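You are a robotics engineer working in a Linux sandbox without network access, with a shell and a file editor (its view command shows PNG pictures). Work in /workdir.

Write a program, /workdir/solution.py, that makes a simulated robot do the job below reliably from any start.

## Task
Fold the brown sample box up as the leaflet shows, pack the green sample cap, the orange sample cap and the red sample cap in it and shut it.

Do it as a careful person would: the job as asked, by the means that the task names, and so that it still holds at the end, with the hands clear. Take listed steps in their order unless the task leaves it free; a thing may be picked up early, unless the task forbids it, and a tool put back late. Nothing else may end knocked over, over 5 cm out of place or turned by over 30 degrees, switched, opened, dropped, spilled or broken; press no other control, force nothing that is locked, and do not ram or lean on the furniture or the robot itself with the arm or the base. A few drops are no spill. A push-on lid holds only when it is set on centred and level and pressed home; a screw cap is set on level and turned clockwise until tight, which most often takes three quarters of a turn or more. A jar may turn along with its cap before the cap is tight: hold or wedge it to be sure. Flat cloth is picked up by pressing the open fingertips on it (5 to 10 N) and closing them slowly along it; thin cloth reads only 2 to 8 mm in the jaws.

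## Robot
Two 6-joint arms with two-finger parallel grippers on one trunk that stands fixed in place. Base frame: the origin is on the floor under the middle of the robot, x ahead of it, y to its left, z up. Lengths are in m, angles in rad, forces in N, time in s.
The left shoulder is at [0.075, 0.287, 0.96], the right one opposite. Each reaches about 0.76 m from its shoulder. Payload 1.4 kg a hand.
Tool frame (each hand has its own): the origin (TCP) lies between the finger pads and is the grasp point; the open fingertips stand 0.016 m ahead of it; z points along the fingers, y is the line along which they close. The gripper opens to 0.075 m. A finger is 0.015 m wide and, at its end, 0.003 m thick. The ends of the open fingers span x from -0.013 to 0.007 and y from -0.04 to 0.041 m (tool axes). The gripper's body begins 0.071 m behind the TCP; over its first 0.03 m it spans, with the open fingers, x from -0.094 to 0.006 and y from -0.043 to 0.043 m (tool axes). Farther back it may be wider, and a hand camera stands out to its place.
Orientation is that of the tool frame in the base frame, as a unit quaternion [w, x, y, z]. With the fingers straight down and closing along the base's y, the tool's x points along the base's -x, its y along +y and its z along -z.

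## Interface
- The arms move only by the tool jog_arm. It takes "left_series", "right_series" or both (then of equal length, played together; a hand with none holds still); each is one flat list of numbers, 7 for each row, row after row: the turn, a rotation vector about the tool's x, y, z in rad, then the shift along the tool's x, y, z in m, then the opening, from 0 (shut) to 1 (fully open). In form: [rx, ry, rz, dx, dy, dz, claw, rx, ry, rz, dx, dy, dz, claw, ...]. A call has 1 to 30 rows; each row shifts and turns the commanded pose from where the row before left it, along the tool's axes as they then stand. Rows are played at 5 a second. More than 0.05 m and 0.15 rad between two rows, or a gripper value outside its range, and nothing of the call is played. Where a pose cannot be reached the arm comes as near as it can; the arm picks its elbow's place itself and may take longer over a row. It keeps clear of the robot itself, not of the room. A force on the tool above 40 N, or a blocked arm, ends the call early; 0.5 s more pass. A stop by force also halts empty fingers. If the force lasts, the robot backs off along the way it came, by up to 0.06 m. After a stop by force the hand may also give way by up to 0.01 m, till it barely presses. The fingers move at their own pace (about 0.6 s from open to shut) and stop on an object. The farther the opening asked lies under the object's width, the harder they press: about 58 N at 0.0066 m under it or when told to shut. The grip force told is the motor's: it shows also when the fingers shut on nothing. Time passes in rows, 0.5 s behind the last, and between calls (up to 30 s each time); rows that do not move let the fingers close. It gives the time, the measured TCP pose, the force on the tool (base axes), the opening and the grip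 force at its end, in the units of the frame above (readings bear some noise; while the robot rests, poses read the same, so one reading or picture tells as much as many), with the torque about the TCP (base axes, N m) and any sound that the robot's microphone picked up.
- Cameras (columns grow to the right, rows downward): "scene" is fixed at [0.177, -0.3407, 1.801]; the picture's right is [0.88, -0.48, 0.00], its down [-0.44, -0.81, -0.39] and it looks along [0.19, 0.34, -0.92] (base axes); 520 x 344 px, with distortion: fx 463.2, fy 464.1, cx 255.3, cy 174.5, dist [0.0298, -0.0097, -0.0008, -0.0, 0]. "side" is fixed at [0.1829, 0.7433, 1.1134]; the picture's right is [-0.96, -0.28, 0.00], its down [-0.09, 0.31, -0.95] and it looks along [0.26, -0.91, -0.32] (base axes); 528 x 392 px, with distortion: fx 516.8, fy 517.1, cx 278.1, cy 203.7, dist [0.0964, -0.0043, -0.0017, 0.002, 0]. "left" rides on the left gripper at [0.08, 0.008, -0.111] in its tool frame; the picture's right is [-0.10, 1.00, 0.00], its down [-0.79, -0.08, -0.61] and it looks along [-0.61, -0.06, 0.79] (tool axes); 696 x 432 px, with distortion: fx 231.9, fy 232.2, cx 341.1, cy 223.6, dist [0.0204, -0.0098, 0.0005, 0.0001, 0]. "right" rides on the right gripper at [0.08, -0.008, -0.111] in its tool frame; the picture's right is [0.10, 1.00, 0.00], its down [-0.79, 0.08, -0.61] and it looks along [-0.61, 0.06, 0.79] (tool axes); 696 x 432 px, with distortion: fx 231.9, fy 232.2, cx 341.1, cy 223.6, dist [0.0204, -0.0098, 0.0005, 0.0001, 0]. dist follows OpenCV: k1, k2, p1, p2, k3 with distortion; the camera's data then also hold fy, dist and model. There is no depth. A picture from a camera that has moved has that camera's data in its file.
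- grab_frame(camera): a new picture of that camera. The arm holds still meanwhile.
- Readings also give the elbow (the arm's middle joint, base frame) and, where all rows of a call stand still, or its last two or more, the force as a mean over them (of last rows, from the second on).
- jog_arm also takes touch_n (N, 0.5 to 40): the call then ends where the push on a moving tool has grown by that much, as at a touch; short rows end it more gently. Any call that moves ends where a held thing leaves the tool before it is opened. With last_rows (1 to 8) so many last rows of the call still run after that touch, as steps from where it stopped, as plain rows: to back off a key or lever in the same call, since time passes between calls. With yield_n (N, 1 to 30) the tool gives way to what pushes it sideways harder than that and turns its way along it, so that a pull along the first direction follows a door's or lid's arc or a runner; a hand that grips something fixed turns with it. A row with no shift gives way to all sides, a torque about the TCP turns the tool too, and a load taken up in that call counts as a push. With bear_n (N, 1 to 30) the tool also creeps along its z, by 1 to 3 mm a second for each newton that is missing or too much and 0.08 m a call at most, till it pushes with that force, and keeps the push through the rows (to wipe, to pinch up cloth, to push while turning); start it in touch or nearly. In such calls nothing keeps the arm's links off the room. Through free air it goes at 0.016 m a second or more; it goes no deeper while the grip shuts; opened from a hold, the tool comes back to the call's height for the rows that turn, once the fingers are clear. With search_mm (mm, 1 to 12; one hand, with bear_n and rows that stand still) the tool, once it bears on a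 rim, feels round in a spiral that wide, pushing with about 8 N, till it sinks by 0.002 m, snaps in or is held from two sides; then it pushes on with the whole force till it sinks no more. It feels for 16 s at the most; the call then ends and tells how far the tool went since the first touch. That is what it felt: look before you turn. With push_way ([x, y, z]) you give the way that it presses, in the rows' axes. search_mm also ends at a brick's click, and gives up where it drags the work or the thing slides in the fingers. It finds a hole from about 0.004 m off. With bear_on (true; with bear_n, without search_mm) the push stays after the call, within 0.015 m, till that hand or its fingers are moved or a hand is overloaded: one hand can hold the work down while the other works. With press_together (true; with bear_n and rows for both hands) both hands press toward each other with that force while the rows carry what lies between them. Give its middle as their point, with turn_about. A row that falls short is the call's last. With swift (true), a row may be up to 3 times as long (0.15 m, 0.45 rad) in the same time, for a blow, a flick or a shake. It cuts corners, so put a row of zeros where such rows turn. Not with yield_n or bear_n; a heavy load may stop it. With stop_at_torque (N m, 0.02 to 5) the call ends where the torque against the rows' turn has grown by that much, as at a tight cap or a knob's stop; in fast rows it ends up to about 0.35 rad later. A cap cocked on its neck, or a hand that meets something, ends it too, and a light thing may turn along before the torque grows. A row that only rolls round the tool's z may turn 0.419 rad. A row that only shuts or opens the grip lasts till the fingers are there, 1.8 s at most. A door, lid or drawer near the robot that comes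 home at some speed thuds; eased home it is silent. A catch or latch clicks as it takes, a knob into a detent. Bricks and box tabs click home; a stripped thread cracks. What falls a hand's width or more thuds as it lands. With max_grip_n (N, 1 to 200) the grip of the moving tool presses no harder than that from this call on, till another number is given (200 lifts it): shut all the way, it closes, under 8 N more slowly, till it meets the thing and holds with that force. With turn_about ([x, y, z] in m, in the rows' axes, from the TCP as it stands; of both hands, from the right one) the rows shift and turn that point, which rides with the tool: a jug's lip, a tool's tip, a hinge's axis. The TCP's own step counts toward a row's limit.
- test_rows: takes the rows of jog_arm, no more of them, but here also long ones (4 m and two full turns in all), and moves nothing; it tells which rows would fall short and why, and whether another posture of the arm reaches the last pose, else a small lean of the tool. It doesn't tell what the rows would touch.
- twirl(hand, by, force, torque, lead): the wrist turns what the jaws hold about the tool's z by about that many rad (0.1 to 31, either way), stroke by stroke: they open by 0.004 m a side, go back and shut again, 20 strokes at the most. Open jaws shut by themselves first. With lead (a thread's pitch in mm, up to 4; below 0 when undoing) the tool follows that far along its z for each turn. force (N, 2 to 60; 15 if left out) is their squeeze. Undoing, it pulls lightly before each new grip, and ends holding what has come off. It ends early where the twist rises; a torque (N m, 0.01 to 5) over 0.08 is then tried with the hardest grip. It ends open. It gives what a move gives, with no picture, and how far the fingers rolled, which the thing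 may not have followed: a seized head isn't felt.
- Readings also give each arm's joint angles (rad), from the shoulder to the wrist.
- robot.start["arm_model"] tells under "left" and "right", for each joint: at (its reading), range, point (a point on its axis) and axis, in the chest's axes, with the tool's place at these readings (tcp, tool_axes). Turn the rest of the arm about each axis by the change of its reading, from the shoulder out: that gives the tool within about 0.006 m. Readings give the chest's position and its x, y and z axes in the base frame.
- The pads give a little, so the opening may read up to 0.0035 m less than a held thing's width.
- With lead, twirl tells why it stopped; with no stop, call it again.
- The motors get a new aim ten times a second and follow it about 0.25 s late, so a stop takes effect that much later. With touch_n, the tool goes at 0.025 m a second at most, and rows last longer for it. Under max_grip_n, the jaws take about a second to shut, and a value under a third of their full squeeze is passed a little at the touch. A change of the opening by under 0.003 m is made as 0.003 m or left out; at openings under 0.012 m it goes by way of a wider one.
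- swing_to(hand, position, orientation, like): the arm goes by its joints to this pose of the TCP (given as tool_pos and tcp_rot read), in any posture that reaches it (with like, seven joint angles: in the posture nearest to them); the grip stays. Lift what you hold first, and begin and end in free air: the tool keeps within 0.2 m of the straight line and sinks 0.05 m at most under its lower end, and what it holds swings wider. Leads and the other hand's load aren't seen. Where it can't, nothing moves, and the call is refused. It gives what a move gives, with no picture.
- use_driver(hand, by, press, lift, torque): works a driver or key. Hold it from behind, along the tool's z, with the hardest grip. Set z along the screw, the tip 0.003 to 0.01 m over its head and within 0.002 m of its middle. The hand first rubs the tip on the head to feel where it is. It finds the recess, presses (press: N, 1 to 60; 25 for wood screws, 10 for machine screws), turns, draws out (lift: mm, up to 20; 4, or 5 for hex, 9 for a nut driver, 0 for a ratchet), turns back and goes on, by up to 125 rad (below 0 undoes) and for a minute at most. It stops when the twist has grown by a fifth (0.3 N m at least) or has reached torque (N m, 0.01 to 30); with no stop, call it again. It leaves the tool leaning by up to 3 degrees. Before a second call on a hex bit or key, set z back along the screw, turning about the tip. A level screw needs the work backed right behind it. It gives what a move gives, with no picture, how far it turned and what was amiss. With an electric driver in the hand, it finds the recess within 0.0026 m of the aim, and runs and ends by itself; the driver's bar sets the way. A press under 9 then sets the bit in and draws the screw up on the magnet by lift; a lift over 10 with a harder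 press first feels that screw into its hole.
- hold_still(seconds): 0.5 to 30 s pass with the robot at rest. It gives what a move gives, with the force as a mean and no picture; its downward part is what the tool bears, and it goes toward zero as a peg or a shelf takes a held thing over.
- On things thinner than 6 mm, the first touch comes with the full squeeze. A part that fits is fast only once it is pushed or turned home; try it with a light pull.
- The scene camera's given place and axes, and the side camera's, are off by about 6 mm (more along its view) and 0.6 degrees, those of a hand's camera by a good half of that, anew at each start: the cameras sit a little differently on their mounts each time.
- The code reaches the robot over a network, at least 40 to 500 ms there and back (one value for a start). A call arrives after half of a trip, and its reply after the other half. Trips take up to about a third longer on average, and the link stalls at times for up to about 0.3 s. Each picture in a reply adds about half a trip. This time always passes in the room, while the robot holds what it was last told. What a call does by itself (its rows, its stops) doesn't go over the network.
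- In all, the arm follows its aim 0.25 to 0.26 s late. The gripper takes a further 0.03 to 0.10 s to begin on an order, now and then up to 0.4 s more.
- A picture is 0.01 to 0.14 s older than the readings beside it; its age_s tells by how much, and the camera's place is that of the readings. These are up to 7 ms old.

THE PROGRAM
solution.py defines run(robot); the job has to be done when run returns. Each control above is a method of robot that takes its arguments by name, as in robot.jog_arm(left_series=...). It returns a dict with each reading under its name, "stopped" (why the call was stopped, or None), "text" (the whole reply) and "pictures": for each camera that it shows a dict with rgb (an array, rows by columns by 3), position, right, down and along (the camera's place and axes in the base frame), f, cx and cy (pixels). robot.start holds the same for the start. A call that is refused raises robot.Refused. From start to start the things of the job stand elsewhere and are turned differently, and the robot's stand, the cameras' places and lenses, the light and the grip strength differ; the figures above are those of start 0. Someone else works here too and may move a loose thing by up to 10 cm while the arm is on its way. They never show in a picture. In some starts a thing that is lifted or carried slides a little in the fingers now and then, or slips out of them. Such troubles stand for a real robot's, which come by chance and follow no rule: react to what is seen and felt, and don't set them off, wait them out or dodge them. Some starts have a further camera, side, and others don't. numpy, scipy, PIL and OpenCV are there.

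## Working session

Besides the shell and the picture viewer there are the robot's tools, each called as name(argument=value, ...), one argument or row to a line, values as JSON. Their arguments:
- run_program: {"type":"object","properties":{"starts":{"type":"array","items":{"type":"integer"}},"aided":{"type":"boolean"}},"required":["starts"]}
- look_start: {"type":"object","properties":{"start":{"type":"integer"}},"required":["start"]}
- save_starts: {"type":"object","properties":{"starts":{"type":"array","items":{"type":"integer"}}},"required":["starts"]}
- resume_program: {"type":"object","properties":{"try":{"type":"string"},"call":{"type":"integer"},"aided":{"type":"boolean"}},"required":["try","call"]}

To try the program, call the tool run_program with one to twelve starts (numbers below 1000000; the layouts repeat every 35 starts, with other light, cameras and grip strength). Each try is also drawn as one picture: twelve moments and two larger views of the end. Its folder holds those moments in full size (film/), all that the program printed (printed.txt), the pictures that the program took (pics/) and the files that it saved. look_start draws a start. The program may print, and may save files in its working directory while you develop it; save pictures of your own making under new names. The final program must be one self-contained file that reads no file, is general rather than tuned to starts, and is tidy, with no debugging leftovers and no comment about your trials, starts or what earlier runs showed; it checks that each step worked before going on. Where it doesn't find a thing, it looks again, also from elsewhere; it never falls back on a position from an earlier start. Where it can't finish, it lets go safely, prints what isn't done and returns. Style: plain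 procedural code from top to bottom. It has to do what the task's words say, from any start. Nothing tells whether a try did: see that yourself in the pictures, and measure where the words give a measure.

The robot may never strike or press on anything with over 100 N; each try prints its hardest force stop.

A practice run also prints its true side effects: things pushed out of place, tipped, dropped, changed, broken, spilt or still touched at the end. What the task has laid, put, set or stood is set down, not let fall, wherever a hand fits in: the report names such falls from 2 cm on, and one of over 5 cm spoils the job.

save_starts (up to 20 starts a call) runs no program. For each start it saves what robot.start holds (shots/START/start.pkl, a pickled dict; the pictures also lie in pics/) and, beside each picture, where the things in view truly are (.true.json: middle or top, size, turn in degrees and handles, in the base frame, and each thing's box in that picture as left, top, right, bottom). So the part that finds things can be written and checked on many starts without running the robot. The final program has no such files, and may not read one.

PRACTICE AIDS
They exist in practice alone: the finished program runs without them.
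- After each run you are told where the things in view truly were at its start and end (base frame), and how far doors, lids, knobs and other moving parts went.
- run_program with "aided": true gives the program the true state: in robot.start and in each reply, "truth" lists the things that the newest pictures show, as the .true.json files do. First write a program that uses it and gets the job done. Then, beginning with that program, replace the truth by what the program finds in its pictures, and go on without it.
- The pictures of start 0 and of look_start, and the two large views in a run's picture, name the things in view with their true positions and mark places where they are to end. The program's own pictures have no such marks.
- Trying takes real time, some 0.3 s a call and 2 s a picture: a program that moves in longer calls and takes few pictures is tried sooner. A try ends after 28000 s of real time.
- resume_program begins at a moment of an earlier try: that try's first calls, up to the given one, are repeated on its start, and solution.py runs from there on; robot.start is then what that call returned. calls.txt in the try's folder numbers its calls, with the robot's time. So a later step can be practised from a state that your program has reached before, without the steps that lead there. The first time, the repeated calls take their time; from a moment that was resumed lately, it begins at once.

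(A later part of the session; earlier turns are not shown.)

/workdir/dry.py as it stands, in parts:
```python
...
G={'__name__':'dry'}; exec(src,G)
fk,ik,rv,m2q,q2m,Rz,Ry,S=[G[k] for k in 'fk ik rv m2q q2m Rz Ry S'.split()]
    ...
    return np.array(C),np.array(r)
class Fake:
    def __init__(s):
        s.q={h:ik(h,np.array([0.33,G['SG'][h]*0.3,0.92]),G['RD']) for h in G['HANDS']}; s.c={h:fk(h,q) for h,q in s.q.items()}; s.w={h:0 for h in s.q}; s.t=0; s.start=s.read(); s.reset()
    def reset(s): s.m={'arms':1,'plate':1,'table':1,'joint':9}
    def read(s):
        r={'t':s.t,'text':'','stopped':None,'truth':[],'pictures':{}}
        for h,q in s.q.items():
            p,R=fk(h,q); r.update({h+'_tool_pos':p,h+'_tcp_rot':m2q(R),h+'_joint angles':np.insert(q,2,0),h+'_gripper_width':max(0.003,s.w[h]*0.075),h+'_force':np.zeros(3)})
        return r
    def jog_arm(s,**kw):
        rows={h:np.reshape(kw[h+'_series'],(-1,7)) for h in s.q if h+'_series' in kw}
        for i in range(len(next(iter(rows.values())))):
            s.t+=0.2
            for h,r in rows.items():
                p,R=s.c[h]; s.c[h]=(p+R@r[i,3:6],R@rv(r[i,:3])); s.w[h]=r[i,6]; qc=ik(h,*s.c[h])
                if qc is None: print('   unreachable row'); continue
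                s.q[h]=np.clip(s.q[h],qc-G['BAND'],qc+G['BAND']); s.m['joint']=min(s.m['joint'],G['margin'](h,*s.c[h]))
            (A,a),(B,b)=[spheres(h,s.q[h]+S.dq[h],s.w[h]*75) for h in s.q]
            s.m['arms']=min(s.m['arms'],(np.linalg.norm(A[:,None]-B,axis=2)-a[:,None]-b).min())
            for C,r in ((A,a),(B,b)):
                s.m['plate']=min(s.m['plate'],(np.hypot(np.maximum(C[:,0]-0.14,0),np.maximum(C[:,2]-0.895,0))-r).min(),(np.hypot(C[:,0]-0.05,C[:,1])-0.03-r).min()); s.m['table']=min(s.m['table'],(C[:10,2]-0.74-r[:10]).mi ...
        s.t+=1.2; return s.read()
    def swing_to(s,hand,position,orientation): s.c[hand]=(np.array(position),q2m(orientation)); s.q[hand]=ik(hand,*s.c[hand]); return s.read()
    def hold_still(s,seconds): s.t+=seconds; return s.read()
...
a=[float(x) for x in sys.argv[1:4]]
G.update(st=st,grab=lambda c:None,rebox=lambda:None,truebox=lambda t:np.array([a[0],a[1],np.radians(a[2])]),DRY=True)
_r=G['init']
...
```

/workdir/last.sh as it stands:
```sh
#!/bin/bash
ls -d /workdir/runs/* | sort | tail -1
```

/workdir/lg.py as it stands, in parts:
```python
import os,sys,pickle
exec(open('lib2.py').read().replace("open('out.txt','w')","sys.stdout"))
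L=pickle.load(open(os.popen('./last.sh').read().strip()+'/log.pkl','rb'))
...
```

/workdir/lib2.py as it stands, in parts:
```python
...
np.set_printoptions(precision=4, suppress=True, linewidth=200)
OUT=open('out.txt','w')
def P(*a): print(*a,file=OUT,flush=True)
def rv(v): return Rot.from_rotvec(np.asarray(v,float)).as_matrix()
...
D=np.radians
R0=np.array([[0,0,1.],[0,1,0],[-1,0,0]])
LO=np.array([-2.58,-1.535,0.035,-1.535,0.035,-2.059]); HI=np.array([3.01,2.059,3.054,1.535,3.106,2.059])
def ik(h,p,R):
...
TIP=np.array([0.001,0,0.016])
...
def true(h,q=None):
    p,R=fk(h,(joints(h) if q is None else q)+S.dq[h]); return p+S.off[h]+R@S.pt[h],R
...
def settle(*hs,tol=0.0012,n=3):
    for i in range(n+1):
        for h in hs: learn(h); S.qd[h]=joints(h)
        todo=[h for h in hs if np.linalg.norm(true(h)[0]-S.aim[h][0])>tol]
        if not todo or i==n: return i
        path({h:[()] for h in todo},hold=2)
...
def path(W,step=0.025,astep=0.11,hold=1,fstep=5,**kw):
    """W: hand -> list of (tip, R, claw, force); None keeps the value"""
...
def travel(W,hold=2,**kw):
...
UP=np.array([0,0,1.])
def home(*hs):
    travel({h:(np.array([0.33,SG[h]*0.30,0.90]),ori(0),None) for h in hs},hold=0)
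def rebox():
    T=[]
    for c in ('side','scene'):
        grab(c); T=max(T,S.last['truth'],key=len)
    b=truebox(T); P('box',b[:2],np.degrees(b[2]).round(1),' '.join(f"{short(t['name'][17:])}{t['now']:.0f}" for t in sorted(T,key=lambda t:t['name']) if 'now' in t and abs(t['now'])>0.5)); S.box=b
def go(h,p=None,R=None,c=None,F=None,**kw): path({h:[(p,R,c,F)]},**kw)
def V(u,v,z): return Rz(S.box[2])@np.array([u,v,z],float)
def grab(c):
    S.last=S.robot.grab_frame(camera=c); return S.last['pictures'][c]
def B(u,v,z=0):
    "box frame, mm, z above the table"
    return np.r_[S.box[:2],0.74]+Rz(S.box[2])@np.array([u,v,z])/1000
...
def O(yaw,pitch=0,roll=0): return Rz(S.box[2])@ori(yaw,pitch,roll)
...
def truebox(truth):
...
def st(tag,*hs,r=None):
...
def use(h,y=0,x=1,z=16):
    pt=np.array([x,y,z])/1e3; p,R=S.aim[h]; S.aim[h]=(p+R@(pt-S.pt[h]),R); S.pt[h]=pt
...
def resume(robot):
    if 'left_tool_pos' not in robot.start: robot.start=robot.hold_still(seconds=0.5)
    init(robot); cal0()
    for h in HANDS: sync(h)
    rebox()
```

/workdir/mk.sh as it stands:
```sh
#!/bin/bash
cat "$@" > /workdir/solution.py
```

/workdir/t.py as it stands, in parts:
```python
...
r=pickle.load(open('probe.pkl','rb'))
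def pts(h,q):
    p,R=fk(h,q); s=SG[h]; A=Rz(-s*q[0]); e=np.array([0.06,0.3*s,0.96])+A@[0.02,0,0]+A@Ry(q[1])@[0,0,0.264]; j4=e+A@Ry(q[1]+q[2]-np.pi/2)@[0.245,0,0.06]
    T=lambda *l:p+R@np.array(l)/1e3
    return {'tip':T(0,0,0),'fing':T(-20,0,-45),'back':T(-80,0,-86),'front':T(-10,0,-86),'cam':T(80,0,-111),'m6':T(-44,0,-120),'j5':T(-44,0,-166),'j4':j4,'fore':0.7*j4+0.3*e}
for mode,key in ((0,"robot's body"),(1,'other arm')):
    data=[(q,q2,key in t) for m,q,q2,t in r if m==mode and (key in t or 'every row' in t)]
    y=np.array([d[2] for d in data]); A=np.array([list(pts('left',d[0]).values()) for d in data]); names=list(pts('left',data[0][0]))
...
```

```bash
cd /workdir && python3 - <<'E'
s=open('dry.py').read()
a=s.index("            s.m['arms']="); b=s.index("        s.t+=1.2")
s=s[:a]+"""            K=[pts(h,s.q[h]) for h in s.q]
            s.m['arms']=min(s.m['arms'],(np.linalg.norm(A[:,None]-B,axis=2)-a[:,None]-b).min(),(np.linalg.norm(K[0][:,None]-K[1],axis=2)-RA[:,None]-RA).min())
            for C,r,k in ((A,a,K[0]),(B,b,K[1])):
                s.m['plate']=min(s.m['plate'],body(k),(np.hypot(C[:,0]-0.05,C[:,1])-0.03-r).min()); s.m['table']=min(s.m['table'],(C[:10,2]-0.74-r[:10]).min())
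"""+s[b:]
s=s.replace("class Fake:","""def pts(h,q):
    p,R=fk(h,q); s=G['SG'][h]; A=Rz(-s*q[0]); e=np.array([0.06,0.3*s,0.96])+A@[0.02,0,0]+A@Ry(q[1])@[0,0,0.264]; j4=e+A@Ry(q[1]+q[2]-np.pi/2)@[0.245,0,0.06]
    return np.array([p+R@np.array(l)/1e3 for l in ((-20,0,-45),(-80,0,-86),(-10,0,-86),(80,0,-111),(-44,0,-120),(-44,0,-166))]+[j4])
RB=np.array([44,51,35,28,40,45,45])/1e3; RA=np.array([25,23,22,0,54,67,45])/1e3
def body(k): return (np.linalg.norm(np.maximum(np.c_[k[:,0]-0.154,np.abs(k[:,1])-0.373,k[:,2]-0.842],0),axis=1)-RB).min()
class Fake:""")
s=s.replace("grab=lambda c:None,","grab=lambda c:None,snap=lambda *a:None,")
open('dry.py','w').write(s)
E
ls shots/0 shots/0/pics 2>/dev/null | head -20; python3 - <<'E'
import json,glob,numpy as np
for k in range(35):
    T={}
    for f in glob.glob(f'/workdir/shots/{k}/**/*.true.json',recursive=True):
        j=json.load(open(f)); j=j if isinstance(j,list) else j.get('things',j)
        for t in j:
            if not t['name'].startswith('brown sample box '): T[(t['name'],tuple(np.round(t.get('centre',t.get('top',[0]*3)),2)))]=t
    b=[t for t in T.values() if t['name']=='brown sample box']
    print(k,[(round(t['centre'][0],2),round(t['centre'][1],2)) for t in b],[(round(t['centre'][0],2),round(t['centre'][1],2)) for t in T.values() if 'leaflet' in t['name']],set(n for n,_ in T if 'cap' not in n and 'leaflet' not in n and 'box' not in n) or '')
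E
```

```text
shots/0:
pics
start.pkl

shots/0/pics:
000_left.json
000_left.png
000_left.true.json
000_right.json
000_right.png
000_right.true.json
000_scene.json
000_scene.png
000_scene.true.json
000_side.json
000_side.png
000_side.true.json
0 [(0.38, 0.01)] [] 
1 [(0.29, -0.06)] [] 
2 [(0.38, -0.04)] [] 
3 [(0.35, 0.03)] [] 
4 [(0.44, 0.03)] [] 
5 [(0.41, 0.02)] [] 
6 [(0.37, 0.06)] [] 
7 [(0.5, 0.08)] [] 
8 [(0.39, 0.09)] [] 
9 [(0.41, -0.0)] [] 
10 [(0.44, 0.06)] [] 
11 [(0.49, -0.04)] [] 
12 [(0.42, 0.11)] [] 
13 [(0.34, -0.03)] [] 
14 [(0.34, -0.08)] [] 
15 [(0.52, 0.07)] [] 
16 [(0.33, 0.03)] [] 
17 [(0.36, -0.01)] [] 
18 [(0.48, 0.09)] [] 
19 [(0.32, 0.1)] [] 
20 [(0.43, -0.05)] [] 
21 [(0.33, 0.05)] [] 
22 [(0.43, -0.05)] [] 
23 [(0.47, 0.09)] [] 
24 [(0.45, -0.04)] [] 
25 [(0.43, -0.04)] [] 
26 [(0.45, 0.02)] [] 
27 [(0.47, 0.01)] [] 
28 [(0.39, 0.11)] [] 
29 [(0.47, -0.09)] [] 
30 [(0.32, 0.05)] [] 
31 [(0.49, -0.0)] [] 
32 [(0.47, -0.09)] [] 
33 [(0.34, -0.08)] [] 
34 [(0.47, 0.03)] [] 
```

```bash
cd /workdir && python3 - <<'E'
import sys,pickle,json,cv2,numpy as np
ims=[]
for k in range(35):
    S=pickle.load(open(f'shots/{k}/start.pkl','rb')); c=S['pictures']['scene']
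    xs=np.arange(0.85,0.1,-0.004); ys=np.arange(0.5,-0.5,-0.004); Y,X=np.meshgrid(ys,xs)
    Pw=np.stack([X,Y,np.full_like(X,0.74)],-1)-np.array(c['position']); R=np.array([c['right'],c['down'],c['along']]); q=Pw@R.T
    u=(q[...,0]/q[...,2]*c['f']+c['cx']).astype('f'); v=(q[...,1]/q[...,2]*c['f']+c['cy']).astype('f')
    im=cv2.remap(c['rgb'],u,v,cv2.INTER_LINEAR)[:,:,::-1].copy()
    for x in (0.2,0.4,0.6): cv2.line(im,(0,int((0.85-x)/0.004)),(12,int((0.85-x)/0.004)),(0,0,255),1); cv2.line(im,(120,int((0.85-x)/0.004)),(130,int((0.85-x)/0.004)),(0,0,255),1)
    cv2.putText(im,str(k),(2,14),0,0.5,(0,255,255),1); ims.append(im)
ims.append(ims[0]*0)
cv2.imwrite('v/m.png',np.vstack([np.hstack(ims[i:i+6]) for i in range(0,36,6)]))
E
```

```text
(no output)
```

View /workdir/v/m.png

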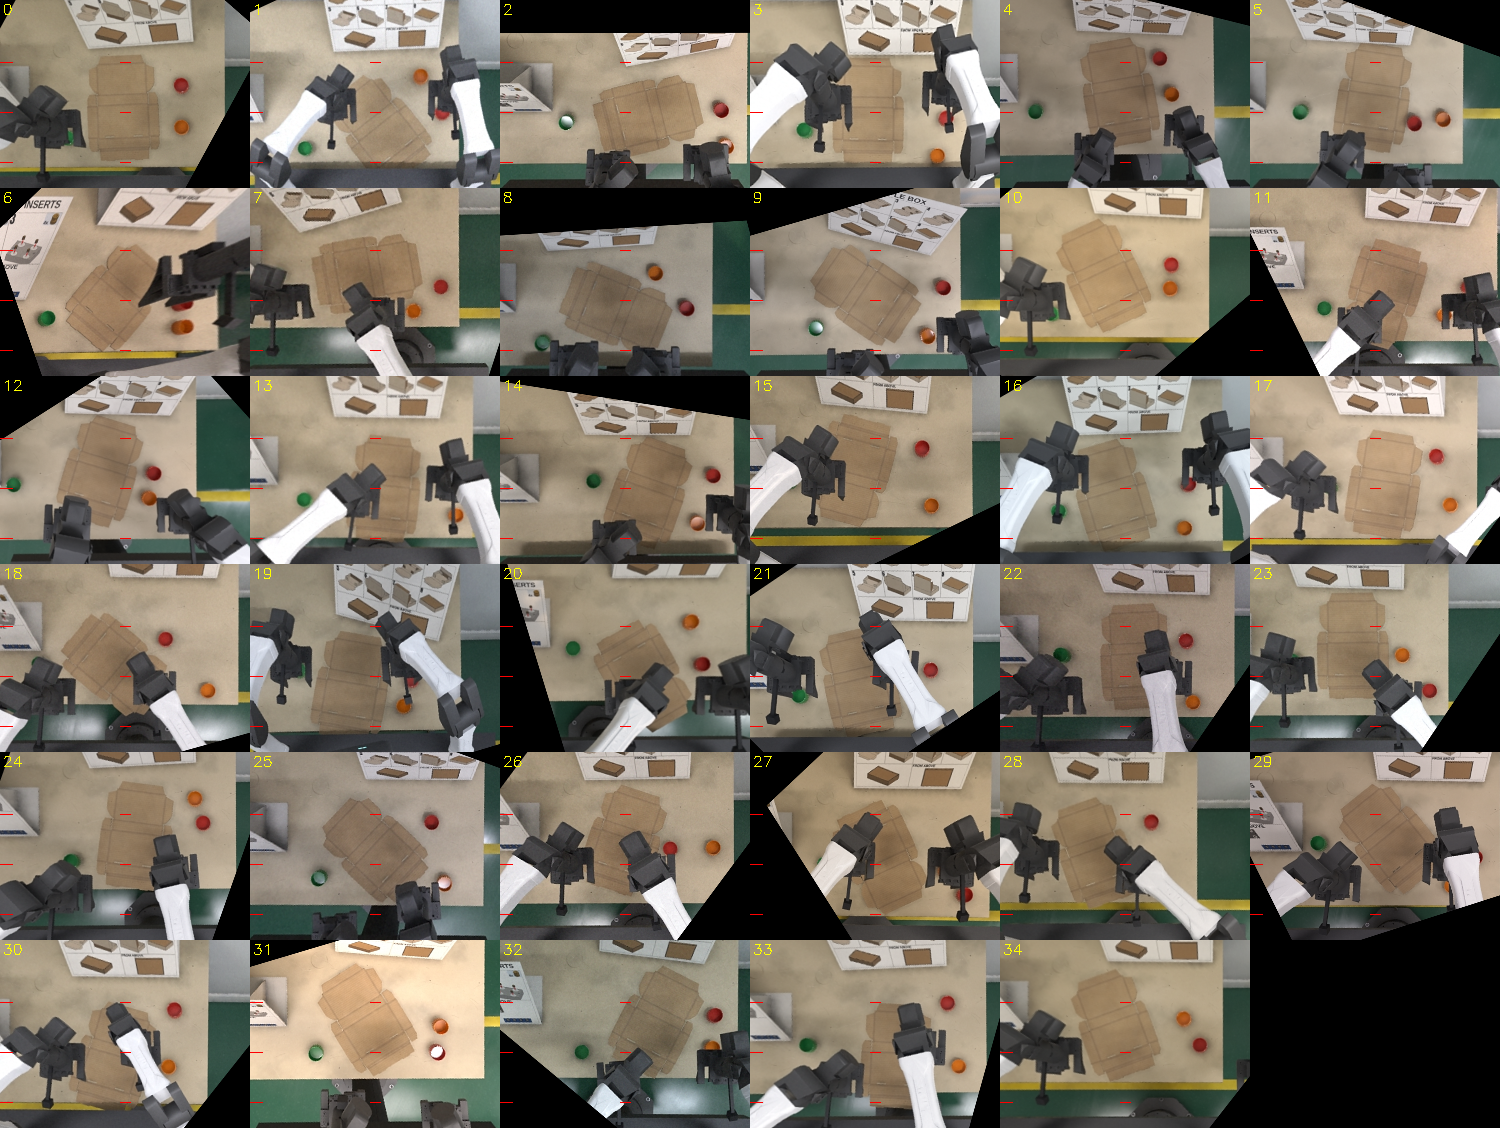

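```bash
cd /workdir && cat > exp/p2.py <<'E'
def snap(c,name):
    cv2.imwrite(name+'.png',grab(c)['rgb'][:,:,::-1])
def A(n):
    T=[t['now'] for t in S.last['truth'] if t['name'][17:]==n] if 'DRY' not in globals() else [20]
    return T[0] if T else None
def hover(h,p,R,c=0,up=0.012,high=0.05,n=2,**kw):
    travel({h:(p+max(high,up+0.02)*UP,R,c)},hold=0,**kw); go(h,p+up*UP,step=0.015,hold=3); return settle(h,n=n)
def hold(h,u,v,R,N=14):
    use(h); hover(h,B(u,v,3),R,high=0.075,n=0,max_grip_n=200)
    path({h:[(B(u,v,3),),(None,None,None,-N*UP)]},hold=1,step=0.005,fstep=2.5); st('hold',h)
def unhold(h):
    path({h:[(None,None,None,0),(S.aim[h][0]+0.075*UP,)]},fstep=7,hold=0)
def pinch(h,s,u,R0,grip=10,press=16,w=66,top=24):
    R=lambda r: rv(V(D(s*r),0,0))@R0
    k=np.sign(R0[:,1]@V(0,-s,0)); vin=148.5-w
    use(h,k*(w/2+1.5)); hover(h,B(u,s*vin,3),R(-4.5),c=w/75,max_grip_n=200)
    path({h:[(B(u,s*vin,3),),(None,None,None,-press*UP)]},hold=1,step=0.005,fstep=3); st('press',h)
    go(h,c=(w-24)/75,hold=1,max_grip_n=grip); w1=S.r[h+'_gripper_width']*1e3; st('pinch',h)
    use(h,k*(w1/2+1.5)); p=S.aim[h][0]
    go(h,p,R(top),astep=0.09,hold=0); st('rolled',h)
    go(h,c=1,hold=1,max_grip_n=200)
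    path({h:[(p+0.01*UP,None,None,0),(p+0.05*UP,R(5))]},fstep=10,hold=0)
def pushside(h,s,u,R,th0,top=140,wait=10):
    use(h)
    def arc(a,f=2.5,r=30):
        c,n=np.cos(D(a)),np.sin(D(a)); k=3*np.clip((55-a)/20,0,1)*(f>0); off=np.interp(a,[60,110],[6,4.5])
        return (B(u,s*(101.5+r*c+off*n),max(2,1.5+r*n-off*c)),R,None,V(0,s*(-f*n-k*c),f*c-k*n))
    hover(h,B(u,s*152,2),R,up=0.004); st('low',h)
    path({h:[(B(u,s*152,2),),(B(u,s*140,2),)]},step=0.012,hold=0); st('under',h)
    path({h:[arc(a) for a in np.linspace(th0,top,12)]},hold=1); st('over',h)
    S.r=S.robot.hold_still(seconds=wait); st('held',h)
    path({h:[arc(a,0) for a in np.linspace(top,62,5)]+[(B(u,s*135,45),),(B(u,s*135,70),)]},hold=0); st('free',h)
def pushear(h,s,e,R,side=78,top=140,wait=8,z=22,a0=-22):
    "e=-1 front, +1 back"
    use(h); ax=np.array([0,s*np.cos(D(side)),np.sin(D(side))]); d0=np.array([e,0,0.]); n0=np.array([0,-s*np.sin(D(side)),np.cos(D(side))])
    def arc(a,f=1.5,r=33,off=6.5):
        d=d0*np.cos(D(a))+n0*np.sin(D(a)); n=-d0*np.sin(D(a))+n0*np.cos(D(a))
        p=np.array([e*63.2,s*101.5,1.5])+ax*z+r*d-off*n
        return (B(*p),R,None,V(*n)*f*np.clip(a/top,0,1))
    hover(h,arc(a0)[0],R,up=0.0,high=0.06,n=1); st('start',h)
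    path({h:[arc(a) for a in np.linspace(a0,top,12)]},hold=2,step=0.015); st('over',h)
    S.r=S.robot.hold_still(seconds=wait); st('held',h)
    path({h:[arc(a,0) for a in np.linspace(top,60,5)]+[(arc(60)[0]+0.05*UP,)]},hold=0); st('free',h)
def sides():
    for h,s,u,n,R in (('left',1,25,'left side',O(180)),('right',-1,-30,'right side',O(0,10))):
        for i in range(4):
            pinch(h,s,u,O(0) if s>0 else R); home(h); rebox()
            if A(n)>11: break
        o='right' if s>0 else 'left'
        hold(o,*((-10,-20,O(-10,15,20)) if s>0 else (10,20,O(-80,15,0))))
        pushside(h,s,u,O(-160,7,18) if s>0 else O(0,14,20),12)
        home(h); unhold(o); home(o); rebox()
def ears():
    hold('left',35,0,O(-110,22,0))
    pushear('right',-1,-1,O(0,8,0)); pushear('right',1,-1,O(70,0,0)); home('right'); unhold('left'); home('left'); rebox()
    hold('right',-25,-10,O(-10,25,0))
    pushear('left',1,1,O(-90,0,0)); pushear('left',-1,1,O(-86,25,0),a0=-45); home('left'); unhold('right'); home('right'); rebox()
E
cat > exp/e19.py <<'E'
def run(robot):
    resume(robot); sides(); ears()
E
./mk.sh lib2.py exp/p2.py exp/e19.py; python3 dry.py 0.382 0.011 51; python3 dry.py 0.375 0.0 57
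```

```text
over       t141 arms 15 plate 141 table 35 joint 43
start      t157 arms -24 plate -9 table 35 joint 33  <<<
over       t161 arms -21 plate -9 table 35 joint 38  <<<
free       t172 arms -21 plate 29 table 35 joint 34  <<<
hold       t191 arms 9 plate 76 table 32 joint 22  <<<
over       t200 arms -1 plate 76 table 32 joint 41  <<<
free       t210 arms -1 plate 76 table 32 joint 34  <<<
over       t219 arms -0 plate 76 table 32 joint 41  <<<
free       t230 arms -1 plate 76 table 32 joint 52  <<<
dry ok 238
low        t35 arms 115 plate 8 table 32 joint 29  <<<
under      t37 arms 126 plate 7 table 32 joint 29  <<<
start      t158 arms -24 plate -21 table 36 joint 36  <<<
over       t162 arms -17 plate -21 table 36 joint 42  <<<
free       t172 arms -16 plate 17 table 36 joint 36  <<<
over       t200 arms -3 plate 81 table 33 joint 42  <<<
free       t210 arms -3 plate 81 table 33 joint 35  <<<
over       t219 arms -1 plate 81 table 33 joint 45  <<<
free       t230 arms -2 plate 81 table 33 joint 53  <<<
dry ok 238
```

```bash
cd /workdir && cat >> lib2.py <<'E'
def L(yaw,lu=0,lv=0): return rv(V(D(lv),-D(lu),0))@O(yaw)
E
cat > design.py <<'E'
"orientation search. best([(hand,points,(lu,lv) wished,weight),...])"
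import sys
exec(open('lib2.py').read().replace("open('out.txt','w')","sys.stdout"))
SP=np.array([(x,y,-90) for x in(-75,-44,-13) for y in(-24,24)]+[(80,0,-111),(40,0,-115),(-44,0,-120),(-44,0,-166),(-20,0,-45),(-80,0,-86)])/1e3
RA=np.array([22]*6+[28,12,54,67,25,23,45])/1e3; RB=np.array([22]*6+[28,12,40,45,44,51,45])/1e3; RT=np.array([22]*6+[28,12,35,40])/1e3
def balls(h,tip,R):
    p=tip-R@TIP; q=ik(h,p,R)
    if q is None: return None,-0.1-np.hypot(p[0]-0.06,p[1]-0.3*SG[h])
    s=SG[h]; A=Rz(-s*q[0]); j4=np.array([0.06,0.3*s,0.96])+A@([0.02,0,0]+Ry(q[1])@[0,0,0.264]+Ry(q[1]+q[2]-np.pi/2)@[0.245,0,0.06])
    return np.vstack([p+SP@R.T,j4]),np.degrees(min(np.min(q-LO),np.min(HI-q),q[2]-D(35)))*0.002
POSES=[(0.37,0,58),(0.39,0,53)]
def clear(spec,x,floor):
    m={'joint':1,'body':1,'table':1,'arms':1}
    for b in POSES:
        S.box=np.array([b[0],b[1],D(b[2])]); K=[]
        for (h,pts,_,_),o in zip(spec,np.reshape(x,(-1,3))):
            k=[]
            for p in pts:
                C,j=balls(h,B(*p),L(*o)); m['joint']=min(m['joint'],j)
                if C is None: continue
                m['body']=min(m['body'],(np.linalg.norm(np.maximum(np.c_[C[:,0]-0.154,np.abs(C[:,1])-0.373,C[:,2]-0.842],0),axis=1)-RB).min())
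                m['table']=min(m['table'],(C[:10,2]-0.74-floor-RT).min()+0.02); k.append(C)
            K.append(k)
        if len(K)>1:
            for a in K[0]:
                for c in K[1]: m['arms']=min(m['arms'],(np.linalg.norm(a[:,None]-c,axis=2)-RA[:,None]-RA).min())
    return m
def best(tag,spec,floor=0.0,yaws=None,n=3):
    from scipy.optimize import minimize
    def f(x):
        m=clear(spec,x,floor); o=np.reshape(x,(-1,3))
        return sum((max(0,0.035-v)*100)**2 for v in m.values())+sum(np.sum(np.array(w)*((oo[1:]-l)/10)**2) for (_,_,l,w),oo in zip(spec,o))*0.3
    rng=np.random.default_rng(0); res=[]
    X=[np.concatenate([[rng.choice(yaws[i]) if yaws and yaws[i] else rng.uniform(-180,180),*(np.array(s[2])+rng.normal(0,10,2))] for i,s in enumerate(spec)]) for _ in range(60)]; X.sort(key=f)
    free=np.array([not(yaws and yaws[i//3] and i%3==0) for i in range(3*len(spec))])
    for x in X[:n]:
        def g(y): z=x.copy(); z[free]=y; return f(z)
        r=minimize(g,x[free],method='Nelder-Mead',options={'maxfev':350,'initial_simplex':np.vstack([x[free],x[free]+12*np.eye(free.sum())])}); z=x.copy(); z[free]=r.x; res.append((r.fun,z))
    res.sort(key=lambda r:r[0])
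    for v,x in res[:2]: print(tag,f'{v:.1f}',[(s[0][0],*np.round(o).astype(int).tolist()) for s,o in zip(spec,np.reshape(x,(-1,3)))],{k:round(v*1e3) for k,v in clear(spec,x,floor).items()})
E
cat > t.py <<'E'
from design import *
from multiprocessing import Pool
ear=lambda e,s:[(e*97,s*125,22),(e*85,s*80,25),(e*68,s*70,28),(e*38,s*75,28)]
J=[('Lside',[('left',[(25,152,2),(25,80,28)],(0,-22),(0.3,1)),('right',[(-10,-20,3)],(0,0),(0.2,0.2))]),
('Rside',[('right',[(-30,-152,2),(-30,-80,28)],(0,22),(0.3,1)),('left',[(0,20,3)],(0,0),(0.2,0.2))]),
('LFE',[('right',ear(-1,1),(0,0),(1,1)),('left',[(50,-30,3)],(0,0),(0.2,0.2))]),
('LFE by L',[('left',ear(-1,1),(0,0),(1,1)),('right',[(0,-50,3)],(0,0),(0.2,0.2))]),
('RFE',[('right',ear(-1,-1),(0,0),(1,1)),('left',[(20,50,3)],(0,0),(0.2,0.2))]),
('LBE',[('left',ear(1,1),(0,0),(1,1)),('right',[(-20,-50,3)],(0,0),(0.2,0.2))]),
('RBE',[('left',ear(-1*-1,-1),(0,0),(1,1)),('right',[(-55,0,3)],(0,0),(0.2,0.2))]),
('RBE by R',[('right',ear(1,-1),(0,0),(1,1)),('left',[(0,60,3)],(0,0),(0.2,0.2))])]
def f(j): best(*j,floor=0.03 if 'E' in j[0] else 0)
Pool(8).map(f,J)
E
nproc; time python3 t.py
```

```text
2
Rside 0.1 [('r', -138, 5, 22), ('l', 5, -2, -7)] {'joint': 35, 'body': 128, 'table': 69, 'arms': 35}
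Rside 0.1 [('r', -137, 4, 21), ('l', 1, -7, -8)] {'joint': 35, 'body': 127, 'table': 71, 'arms': 36}
RBE by R 0.8 [('r', -123, 13, -5), ('l', -125, 10, -14)] {'joint': 33, 'body': 71, 'table': 67, 'arms': 35}
RBE by R 0.9 [('r', -124, 14, -3), ('l', 2, 0, -20)] {'joint': 34, 'body': 63, 'table': 61, 'arms': 35}
LFE 0.4 [('r', 0, -4, 4), ('l', 9, -18, 5)] {'joint': 35, 'body': 32, 'table': 47, 'arms': 34}
LFE 0.5 [('r', 2, -3, 5), ('l', 16, -17, 7)] {'joint': 35, 'body': 31, 'table': 48, 'arms': 34}
LFE by L 0.4 [('l', -10, -9, 1), ('r', -29, 3, 11)] {'joint': 34, 'body': 32, 'table': 67, 'arms': 35}
LFE by L 0.4 [('l', -117, -3, 5), ('r', -122, -5, 19)] {'joint': 35, 'body': 32, 'table': 47, 'arms': 35}
RFE 0.0 [('r', -71, 0, 0), ('l', -24, -1, -2)] {'joint': 69, 'body': 92, 'table': 76, 'arms': 35}
RFE 0.0 [('r', -37, 0, 0), ('l', 161, 0, -2)] {'joint': 37, 'body': 68, 'table': 76, 'arms': 35}
Lside 0.2 [('l', 11, -11, -19), ('r', -2, 0, 0)] {'joint': 35, 'body': 34, 'table': 73, 'arms': 42}
Lside 0.2 [('l', 11, -11, -19), ('r', -43, 0, 0)] {'joint': 35, 'body': 34, 'table': 73, 'arms': 36}
RBE 1.1 [('l', 175, -6, -14), ('r', 84, 23, -13)] {'joint': 34, 'body': 35, 'table': 42, 'arms': 33}
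RBE 1.3 [('l', 173, -5, -13), ('r', -120, 31, -11)] {'joint': 34, 'body': 68, 'table': 40, 'arms': 34}
LBE 0.0 [('l', -9, 0, 0), ('r', -46, 0, 0)] {'joint': 65, 'body': 92, 'table': 77, 'arms': 35}
LBE 0.0 [('l', 6, 0, 0), ('r', -32, 0, 0)] {'joint': 41, 'body': 108, 'table': 77, 'arms': 35}
real	0m7.032s
user	0m13.247s
sys	0m0.124s
```

```bash
cd /workdir && python3 - <<'E'
s=open('exp/p2.py').read()
s=s[:s.index('def sides():')]+'''def sides():
    for h,s,u,n,R in (('left',1,25,'left side',L(0,-3)),('right',-1,-30,'right side',L(180,2))):
        for i in range(4):
            pinch(h,s,u,R if s>0 else L(0,8)); home(h); rebox()
            if A(n)>11: break
    hold('right',-10,-45,L(-30,3,6)); pushside('left',1,25,L(11,-11,-19),12); home('left'); unhold('right'); home('right'); rebox()
    hold('left',0,55,L(0,-3,-14)); pushside('right',-1,-30,L(-137,4,21),12)
def ears():
    pushear('right',-1,-1,L(-71)); pushear('right',-1,1,L(-123,13,-5)); home('right'); unhold('left'); home('left'); rebox()
    hold('right',-10,-45,L(-30,3,6))
    pushear('left',1,1,L(-9)); pushear('left',1,-1,L(-10,-9,1)); home('left'); unhold('right'); home('right'); rebox()
'''
open('exp/p2.py','w').write(s)
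E
./mk.sh lib2.py exp/p2.py exp/e19.py; python3 dry.py 0.382 0.011 51; python3 dry.py 0.375 0.0 57
```

```text
dry ok 218
low        t96 arms 199 plate 60 table 46 joint 4  <<<
free       t114 arms 126 plate 60 table 46 joint 6
dry ok 219
```

resume_program(
  try="016_start0",
  call=17,
  aided=true,
)

```text
start 0: the program crashed; ended at 159 s after 60 calls; force stops 0; side effects: none; picture: runs/023_start0/film.png
truly, at the start (base frame, m): brown sample box middle [0.378, 0.014, 0.741], turned -88.0 degrees; sample cap middle [0.31, 0.229, 0.753], turned -104.0 degrees; brown sample box inside top [0.38, 0.014, 0.743], turned -88.0 degrees; sample cap middle [0.351, -0.22, 0.753], turned 77.0 degrees; sample cap middle [0.515, -0.219, 0.753], turned 14.0 degrees; brown sample box left front ear middle [0.285, 0.133, 0.741], turned to 0.0 degrees (shut 90.0, open 0.0); brown sample box wall top middle [0.267, 0.01, 0.741], turned to -0.0 degrees (shut 90.0, open 0.0); brown sample box inner wall middle [0.244, 0.009, 0.741], turned to 0.0 degrees (shut 90.0, open 0.0); brown sample box front wall middle [0.291, 0.011, 0.741], turned to -0.0 degrees (shut 90.0, open 0.0); brown sample box left side middle [0.374, 0.136, 0.741], turned to 0.0 degrees (shut 90.0, open 0.0); brown sample box right front ear middle [0.294, -0.111, 0.741], turned to 0.0 degrees (shut 90.0, open 0.0); brown sample box left back ear middle [0.46, 0.139, 0.741], turned to 0.0 degrees (shut 90.0, open 0.0); brown sample box back wall middle [0.465, 0.017, 0.741], turned to -0.0 degrees (shut 90.0, open 0.0); brown sample box right side middle [0.383, -0.108, 0.741], turned to 0.0 degrees (shut 90.0, open 0.0); brown sample box right back ear middle [0.469, -0.104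, 0.741], turned to 0.0 degrees (shut 90.0, open 0.0); brown sample box left lid wing middle [0.546, 0.133, 0.741], turned to 0.0 degrees (shut 90.0, open 0.0)
truly, at the end (base frame, m): brown sample box middle [0.379, 0.013, 0.742], turned -39.0 degrees; sample cap middle [0.248, 0.419, 0.753], turned -133.0 degrees; brown sample box inside top [0.38, 0.015, 0.743], turned -39.0 degrees; sample cap middle [0.459, -0.331, 0.753], turned 77.0 degrees; sample cap middle [0.515, -0.219, 0.753], turned 14.0 degrees; brown sample box left lid wing middle [0.402, 0.217, 0.742], turned to 0.0 degrees (shut 90.0, open 0.0); brown sample box left back ear middle [0.341, 0.157, 0.747], turned to 0.4 degrees (shut 90.0, open 0.0); brown sample box right front ear middle [0.417, -0.133, 0.744], turned to 0.1 degrees (shut 90.0, open 0.0); brown sample box left side middle [0.286, 0.09, 0.747], turned to 16.1 degrees (shut 90.0, open 0.0); brown sample box lid middle [0.487, 0.144, 0.742], turned to 0.0 degrees (shut 90.0, open 0.0); brown sample box lid flap middle [0.536, 0.204, 0.741], turned to -0.0 degrees (shut 90.0, open 0.0); brown sample box inner wall middle [0.294, -0.091, 0.742], turned to -0.0 degrees (shut 90.0, open 0.0); brown sample box wall top middle [0.309, -0.073, 0.742], turned to -0.0 degrees (shut 90.0, open 0.0); brown sample box back wall middle [0.435, 0.081, 0.742], turned to -0.0 degrees (shut 90.0, open 0.0); brown sample box front wall middle [0.324, -0.054, 0.742], turned to 0.4 degrees (shut 90.0, open 0.0); leaflet middle [0.504, 0.6, 0.873], turned -90.0 degrees
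truly, parts that move: brown sample box left front ear turns from 90 (shut) to 0 (open) degrees: 0 at the start, 0 to 0.3 on the way, 0.3 at the end; brown sample box wall top turns from 90 (shut) to 0 (open) degrees: -0 at the start, -0 to -0 on the way, -0 at the end; brown sample box inner wall turns from 90 (shut) to 0 (open) degrees: 0 at the start, 0 to 0 on the way, -0 at the end; brown sample box front wall turns from 90 (shut) to 0 (open) degrees: -0 at the start, -0 to 0.4 on the way, 0.4 at the end; brown sample box left side turns from 90 (shut) to 0 (open) degrees: 0 at the start, 0 to 42.2 on the way, 16.1 at the end; brown sample box right front ear turns from 90 (shut) to 0 (open) degrees: 0 at the start, 0 to 0.1 on the way, 0.1 at the end; brown sample box left back ear turns from 90 (shut) to 0 (open) degrees: 0 at the start, 0 to 0.4 on the way, 0.4 at the end; brown sample box back wall turns from 90 (shut) to 0 (open) degrees: -0 at the start, -0 to 0.3 on the way, -0 at the end
Traceback (most recent call last):
  File "solution.py", line 245, in run
    resume(robot); sides(); ears()
                   ~~~~~^^
  File "solution.py", line 237, in sides
    if A(n)>11: break
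       ^^^^^^^
TypeError: '>' not supported between instances of 'NoneType' and 'int'
```

```bash
cd /workdir && cat $(./last.sh)/out.txt
```

```text
box [0.3822 0.0108] 50.8 
press      t54 l[24.7 88.3  3.5] e[-0.3  5.8  0.5] r[0.7 0.9 0.1] w65 F[ 1. -1. 24.]  box[0. 0.] 0.0
pinch      t57 l[23.9 94.8  1.4] e[-1.1 12.3 -1.6] r[ 1.8  2.  -0. ] w44 F[ 0.  1. 25.]  box[-0.  5.] 0.0
rolled     t59 l[ 24.6 101.1   2.5] e[-0.4  7.4  0.3] r[ 0.6  1.1 -0.6] w42 F[-3.  3. 17.]  box[-0.  5.] -0.2
box [0.381  0.0122] 50.7 
press      t74 l[26.2 87.1  3.9] e[1.2 4.6 0.9] r[1.  0.5 0.3] w66 F[ 1. -1. 23.]  box[0. 0.] 0.0
pinch      t77 l[25.2 93.7  2.2] e[ 0.2 11.2 -0.8] r[1.9 1.7 0.3] w44 F[ 0.  1. 23.]  box[-0.  5.] 0.1
rolled     t79 l[ 26.3 100.3   2.1] e[ 1.4  6.6 -0.1] r[ 0.7  1.  -0.3] w41 F[-4.  2. 17.] LS4 box[-0.  5.] 0.1
box [0.3804 0.0132] 50.7 LS4
press      t97 l[25.2 86.4  3.8] e[0.2 3.9 0.8] r[1.  0.7 0.5] w66 F[ 2. -0. 24.] LS4 box[0. 0.] 0.0
pinch      t100 l[24.4 93.8  1.4] e[-0.6 11.3 -1.6] r[2.1 2.  0.5] w46 F[ 1.  1. 24.] LS5 box[-0.  5.] -0.2
rolled     t102 l[25.4 99.7  2. ] e[ 0.4  7.  -0.2] r[ 1.4  1.1 -0.7] w42 F[-4.  3. 17.] LS32 box[-0.  5.] -0.2
box [0.3794 0.0144] 50.6 LS11
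press      t120 l[25.6 86.2  4.2] e[0.6 3.7 1.2] r[0.8 0.7 0.5] w65 F[ 2. -1. 23.] LS11 box[0. 0.] 0.0
pinch      t123 l[24.7 93.8  1.4] e[-0.3 11.3 -1.6] r[1.9 2.  0.4] w44 F[ 1.  0. 23.] LS11 box[-0.  5.] -0.0
rolled     t125 l[24.8 99.9  2. ] e[-0.2  6.4 -0.1] r[ 0.5  0.8 -0. ] w42 F[-4.  2. 17.] LS42 box[-0.  5.] -0.1
box [0.3778 0.0156] 50.4 LS16
press      t143 r[-31.2 -82.7   1.8] e[-1.2 -0.2 -1.2] r[-1.6 -0.6  0. ] w66 F[-2.  3. 17.]  box[-0.  0.] 0.0
pinch      t149 r[-31.7 -84.4   0.9] e[-1.7 -1.9 -2.1] r[-1.6 -0.6 -0.2] w57 F[-2.  1. 19.] LS16 box[ 0. -3.] 0.5
rolled     t151 r[-30.1 -82.2  -0.5] e[-0.1  4.8 -3.1] r[1.2 0.9 0.3] w43 F[ 2.  3. 14.] LS16 RS7 box[ 0. -4.] 0.4
box [0.3793 0.0134] 50.5 LS16
```

```bash
cd /workdir && python3 - <<'E'
s=open('lib2.py').read()
s=s.replace("grab(c); T=max(T,S.last['truth'],key=len)","grab(c); T+=[t for t in S.last['truth'] if t['name'] not in [k['name'] for k in T]]")
s=s.replace("    b=truebox(T); P('box'","    S.T=T; b=truebox(T); P('box'")
open('lib2.py','w').write(s)
s=open('exp/p2.py').read()
s=s.replace("for t in S.last['truth'] if t['name'][17:]==n] if 'DRY' not in globals() else [20]\n    return T[0] if T else None","for t in S.T if t['name'][17:]==n] if 'DRY' not in globals() else [20]\n    return T[0] if T else 0")
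s=s.replace("w=66,top=24","w=72,top=30").replace("R(-4.5)","R(-3.8)").replace("(w-24)/75","(w-32)/75")
s=s.replace("""            pinch(h,s,u,R if s>0 else L(0,8)); home(h); rebox()
            if A(n)>11: break""","""            if A(n)>11: break
            pinch(h,s,u,R if s>0 else L(0,8)); st('up',h); T=S.r.get('truth',[]); home(h); rebox(); S.T=T+S.T if T else getattr(S,'T',[])""")
s=s.replace("L(-137,4,21)","L(-128,4,21)")
open('exp/p2.py','w').write(s)
E
./mk.sh lib2.py exp/p2.py exp/e19.py; python3 dry.py 0.379 0.013 50.5
```

```text
dry ok 179
```

resume_program(
  try="023_start0",
  call=60,
  aided=true,
)

```text
start 0: the program crashed; ended at 146 s after 10 calls; force stops 0; side effects: sample pack is still touched; picture: runs/024_start0/film.png
truly, at the start (base frame, m): brown sample box middle [0.378, 0.014, 0.741], turned -88.0 degrees; sample cap middle [0.31, 0.229, 0.753], turned -104.0 degrees; brown sample box inside top [0.38, 0.014, 0.743], turned -88.0 degrees; sample cap middle [0.351, -0.22, 0.753], turned 77.0 degrees; sample cap middle [0.515, -0.219, 0.753], turned 14.0 degrees; brown sample box left front ear middle [0.285, 0.133, 0.741], turned to 0.0 degrees (shut 90.0, open 0.0); brown sample box wall top middle [0.267, 0.01, 0.741], turned to -0.0 degrees (shut 90.0, open 0.0); brown sample box inner wall middle [0.244, 0.009, 0.741], turned to 0.0 degrees (shut 90.0, open 0.0); brown sample box front wall middle [0.291, 0.011, 0.741], turned to -0.0 degrees (shut 90.0, open 0.0); brown sample box left side middle [0.374, 0.136, 0.741], turned to 0.0 degrees (shut 90.0, open 0.0); brown sample box right front ear middle [0.294, -0.111, 0.741], turned to 0.0 degrees (shut 90.0, open 0.0); brown sample box left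 back ear middle [0.46, 0.139, 0.741], turned to 0.0 degrees (shut 90.0, open 0.0); brown sample box back wall middle [0.465, 0.017, 0.741], turned to -0.0 degrees (shut 90.0, open 0.0); brown sample box right side middle [0.383, -0.108, 0.741], turned to 0.0 degrees (shut 90.0, open 0.0); brown sample box right back ear middle [0.469, -0.104, 0.741], turned to 0.0 degrees (shut 90.0, open 0.0); brown sample box left lid wing middle [0.546, 0.133, 0.741], turned to 0.0 degrees (shut 90.0, open 0.0)
truly, at the end (base frame, m): brown sample box middle [0.378, 0.015, 0.741], turned -39.0 degrees; sample cap middle [0.248, 0.419, 0.753], turned -133.0 degrees; brown sample box inside top [0.379, 0.016, 0.743], turned -39.0 degrees; sample cap middle [0.459, -0.331, 0.753], turned 77.0 degrees; sample cap middle [0.515, -0.219, 0.753], turned 14.0 degrees; brown sample box left side middle [0.284, 0.09, 0.748], turned to 19.6 degrees (shut 90.0, open 0.0); brown sample box right side middle [0.474, -0.061, 0.741], turned to 0.0 degrees (shut 90.0, open 0.0); brown sample box left back ear middle [0.338, 0.158, 0.748], turned to 0.4 degrees (shut 90.0, open 0.0); brown sample box right front ear middle [0.418, -0.131, 0.742], turned to 0.1 degrees (shut 90.0, open 0.0); brown sample box front wall middle [0.324, -0.053, 0.742], turned to 0.3 degrees (shut 90.0, open 0.0); brown sample box left front ear middle [0.229, 0.021, 0.748], turned to 0.3 degrees (shut 90.0, open 0.0); brown sample box wall top middle [0.309, -0.072, 0.742], turned to -0.0 degrees (shut 90.0, open 0.0); brown sample box right back ear middle [0.528, 0.006, 0.742], turned to 0.1 degrees (shut 90.0, open 0.0); brown sample box back wall middle [0.433, 0.083, 0.741], turned to 0.1 degrees (shut 90.0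, open 0.0); brown sample box inner wall middle [0.294, -0.09, 0.742], turned to -0.0 degrees (shut 90.0, open 0.0); brown sample box left lid wing middle [0.398, 0.219, 0.742], turned to 0.0 degrees (shut 90.0, open 0.0)
truly, parts that move: brown sample box left front ear turns from 90 (shut) to 0 (open) degrees: 0 at the start, 0 to 0.3 on the way, 0.3 at the end; brown sample box wall top turns from 90 (shut) to 0 (open) degrees: -0 at the start, -0 to -0 on the way, -0 at the end; brown sample box inner wall turns from 90 (shut) to 0 (open) degrees: 0 at the start, 0 to 0 on the way, -0 at the end; brown sample box front wall turns from 90 (shut) to 0 (open) degrees: -0 at the start, -0 to 0.4 on the way, 0.3 at the end; brown sample box left side turns from 90 (shut) to 0 (open) degrees: 0 at the start, 0 to 42.2 on the way, 19.6 at the end; brown sample box right front ear turns from 90 (shut) to 0 (open) degrees: 0 at the start, 0 to 0.1 on the way, 0.1 at the end; brown sample box left back ear turns from 90 (shut) to 0 (open) degrees: 0 at the start, 0 to 0.4 on the way, 0.4 at the end; brown sample box back wall turns from 90 (shut) to 0 (open) degrees: -0 at the start, -0 to 0.3 on the way, 0.1 at the end
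Traceback (most recent call last):
  File "solution.py", line 245, in run
    resume(robot); sides(); ears()
                   ~~~~~^^
  File "solution.py", line 237, in sides
    pinch(h,s,u,R if s>0 else L(0,8)); st('up',h); T=S.r.get('truth',[]); home(h); rebox(); S.T=T+S.T if T else getattr(S,'T',[])
    ~~~~~^^^^^^^^^^^^^^^^^^^^^^^^^^^^
  File "solution.py", line 209, in pinch
    go(h,p,R(top),astep=0.09,hold=0); st('rolled',h)
    ~~^^^^^^^^^^^^^^^^^^^^^^^^^^^^^^
  File "solution.py", line 135, in go
    def go(h,p=None,R=None,c=None,F=None,**kw): path({h:[(p,R,c,F)]},**kw)
                                                ~~~~^^^^^^^^^^^^^^^^^^^^^^
  File "solution.py", line 116, in path
    play(rows,**kw)
    ~~~~^^^^^^^^^^^
  File "solution.py", line 85, in play
    if any('out of reach' in e for e in extra): raise RuntimeError('unreachable')
                                                ^^^^^^^^^^^^^^^^^^^^^^^^^^^^^^^^^
RuntimeError: unreachable
```

```bash
cd /workdir && cat $(./last.sh)/out.txt
```

```text
box [0.3752 0.0174] 50.4 LS42
press      t137 r[-32.5 -76.6   1.4] e[-2.5 -0.1 -1.6] r[-1.1 -0.3  0.2] w71 F[-2.  1. 18.] LS20 box[ 0. -1.] 0.4
pinch      t144 r[-31.7 -77.3   1.8] e[-1.7 -0.8 -1.2] r[-1.2 -0.5  0.2] w65 F[-4. -1. 20.] LS20 box[-0. -3.] 0.9
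  !! 146.1 ['right hand out of reach, approached as far as the arm can: row 5 (row 5: the arm would meet the other arm; short by 0.005 m and 0.07 rad)']
```

```bash
cd /workdir && tail -1 runs/023_start0/calls.txt; cat > callat.sh <<'E'
#!/bin/bash
# last call of run $1 (number) that ends at or before time $2
awk -v t=$2 '$2+0<=t+0.5{l=$0}END{print l}' runs/$(printf %03d $1)_*/calls.txt
E
chmod +x callat.sh
```

```text
77 158.6 s grab_frame
```

resume_program(
  try="023_start0",
  call=77,
  aided=true,
)

```text
start 0: the program crashed; ended at 298 s after 53 calls; force stops 0; side effects: sample pack is still touched; sample pack right back ear is still touched; picture: runs/025_start0/film.png
truly, at the start (base frame, m): brown sample box middle [0.378, 0.014, 0.741], turned -88.0 degrees; sample cap middle [0.31, 0.229, 0.753], turned -104.0 degrees; brown sample box inside top [0.38, 0.014, 0.743], turned -88.0 degrees; sample cap middle [0.351, -0.22, 0.753], turned 77.0 degrees; sample cap middle [0.515, -0.219, 0.753], turned 14.0 degrees; brown sample box left front ear middle [0.285, 0.133, 0.741], turned to 0.0 degrees (shut 90.0, open 0.0); brown sample box wall top middle [0.267, 0.01, 0.741], turned to -0.0 degrees (shut 90.0, open 0.0); brown sample box inner wall middle [0.244, 0.009, 0.741], turned to 0.0 degrees (shut 90.0, open 0.0); brown sample box front wall middle [0.291, 0.011, 0.741], turned to -0.0 degrees (shut 90.0, open 0.0); brown sample box left side middle [0.374, 0.136, 0.741], turned to 0.0 degrees (shut 90.0, open 0.0); brown sample box right front ear middle [0.294, -0.111, 0.741], turned to 0.0 degrees (shut 90.0, open 0.0); brown sample box left back ear middle [0.46, 0.139, 0.741], turned to 0.0 degrees (shut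 90.0, open 0.0); brown sample box back wall middle [0.465, 0.017, 0.741], turned to -0.0 degrees (shut 90.0, open 0.0); brown sample box right side middle [0.383, -0.108, 0.741], turned to 0.0 degrees (shut 90.0, open 0.0); brown sample box right back ear middle [0.469, -0.104, 0.741], turned to 0.0 degrees (shut 90.0, open 0.0); brown sample box left lid wing middle [0.546, 0.133, 0.741], turned to 0.0 degrees (shut 90.0, open 0.0)
truly, at the end (base frame, m): brown sample box middle [0.376, 0.016, 0.741], turned -41.0 degrees; sample cap middle [0.248, 0.419, 0.753], turned -133.0 degrees; brown sample box inside top [0.378, 0.018, 0.743], turned -41.0 degrees; sample cap middle [0.459, -0.331, 0.753], turned 77.0 degrees; sample cap middle [0.515, -0.219, 0.753], turned 14.0 degrees; brown sample box right back ear middle [0.49, 0.022, 0.761], turned to 49.0 degrees (shut 90.0, open 0.0); brown sample box left side middle [0.284, 0.095, 0.748], turned to 17.4 degrees (shut 90.0, open 0.0); brown sample box right side middle [0.453, -0.049, 0.762], turned to 93.0 degrees (shut 90.0, open 0.0); brown sample box back wall middle [0.433, 0.083, 0.741], turned to 0.1 degrees (shut 90.0, open 0.0); brown sample box right lid wing middle [0.573, 0.074, 0.742], turned to 0.0 degrees (shut 90.0, open 0.0); brown sample box left back ear middle [0.341, 0.161, 0.748], turned to 0.3 degrees (shut 90.0, open 0.0); brown sample box left front ear middle [0.227, 0.028, 0.748], turned to 0.3 degrees (shut 90.0, open 0.0); brown sample box front wall middle [0.32, -0.05, 0.742], turned to 0.3 degrees (shut 90.0, open 0.0); brown sample box wall top middle [0.304, -0.068, 0.742], turned to -0.0 degrees (shut 90.0, open 0.0); brown sample box lid middle [0.486, 0.145, 0.742], turned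 to -0.1 degrees (shut 90.0, open 0.0); brown sample box right front ear middle [0.393, -0.079, 0.761], turned to 94.3 degrees (shut 90.0, open 0.0)
truly, parts that move: brown sample box left front ear turns from 90 (shut) to 0 (open) degrees: 0 at the start, 0 to 0.3 on the way, 0.3 at the end; brown sample box wall top turns from 90 (shut) to 0 (open) degrees: -0 at the start, -0 to -0 on the way, -0 at the end; brown sample box inner wall turns from 90 (shut) to 0 (open) degrees: 0 at the start, 0 to 0 on the way, -0 at the end; brown sample box front wall turns from 90 (shut) to 0 (open) degrees: -0 at the start, -0 to 0.4 on the way, 0.3 at the end; brown sample box left side turns from 90 (shut) to 0 (open) degrees: 0 at the start, 0 to 42.2 on the way, 17.4 at the end; brown sample box right front ear turns from 90 (shut) to 0 (open) degrees: 0 at the start, 0 to 158.1 on the way, 94.3 at the end; brown sample box left back ear turns from 90 (shut) to 0 (open) degrees: 0 at the start, 0 to 0.4 on the way, 0.3 at the end; brown sample box back wall turns from 90 (shut) to 0 (open) degrees: -0 at the start, -0 to 0.3 on the way, 0.1 at the end
Traceback (most recent call last):
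  File "solution.py", line 245, in run
    resume(robot); sides(); ears()
                            ~~~~^^
  File "solution.py", line 241, in ears
    pushear('right',-1,-1,L(-71)); pushear('right',-1,1,L(-123,13,-5)); home('right'); unhold('left'); home('left'); rebox()
                                   ~~~~~~~^^^^^^^^^^^^^^^^^^^^^^^^^^^^
  File "solution.py", line 230, in pushear
    path({h:[arc(a) for a in np.linspace(a0,top,12)]},hold=2,step=0.015); st('over',h)
    ~~~~^^^^^^^^^^^^^^^^^^^^^^^^^^^^^^^^^^^^^^^^^^^^^^^^^^^^^^^^^^^^^^^^
  File "solution.py", line 116, in path
    play(rows,**kw)
    ~~~~^^^^^^^^^^^
  File "solution.py", line 85, in play
    if any('out of reach' in e for e in extra): raise RuntimeError('unreachable')
                                                ^^^^^^^^^^^^^^^^^^^^^^^^^^^^^^^^^
RuntimeError: unreachable
```

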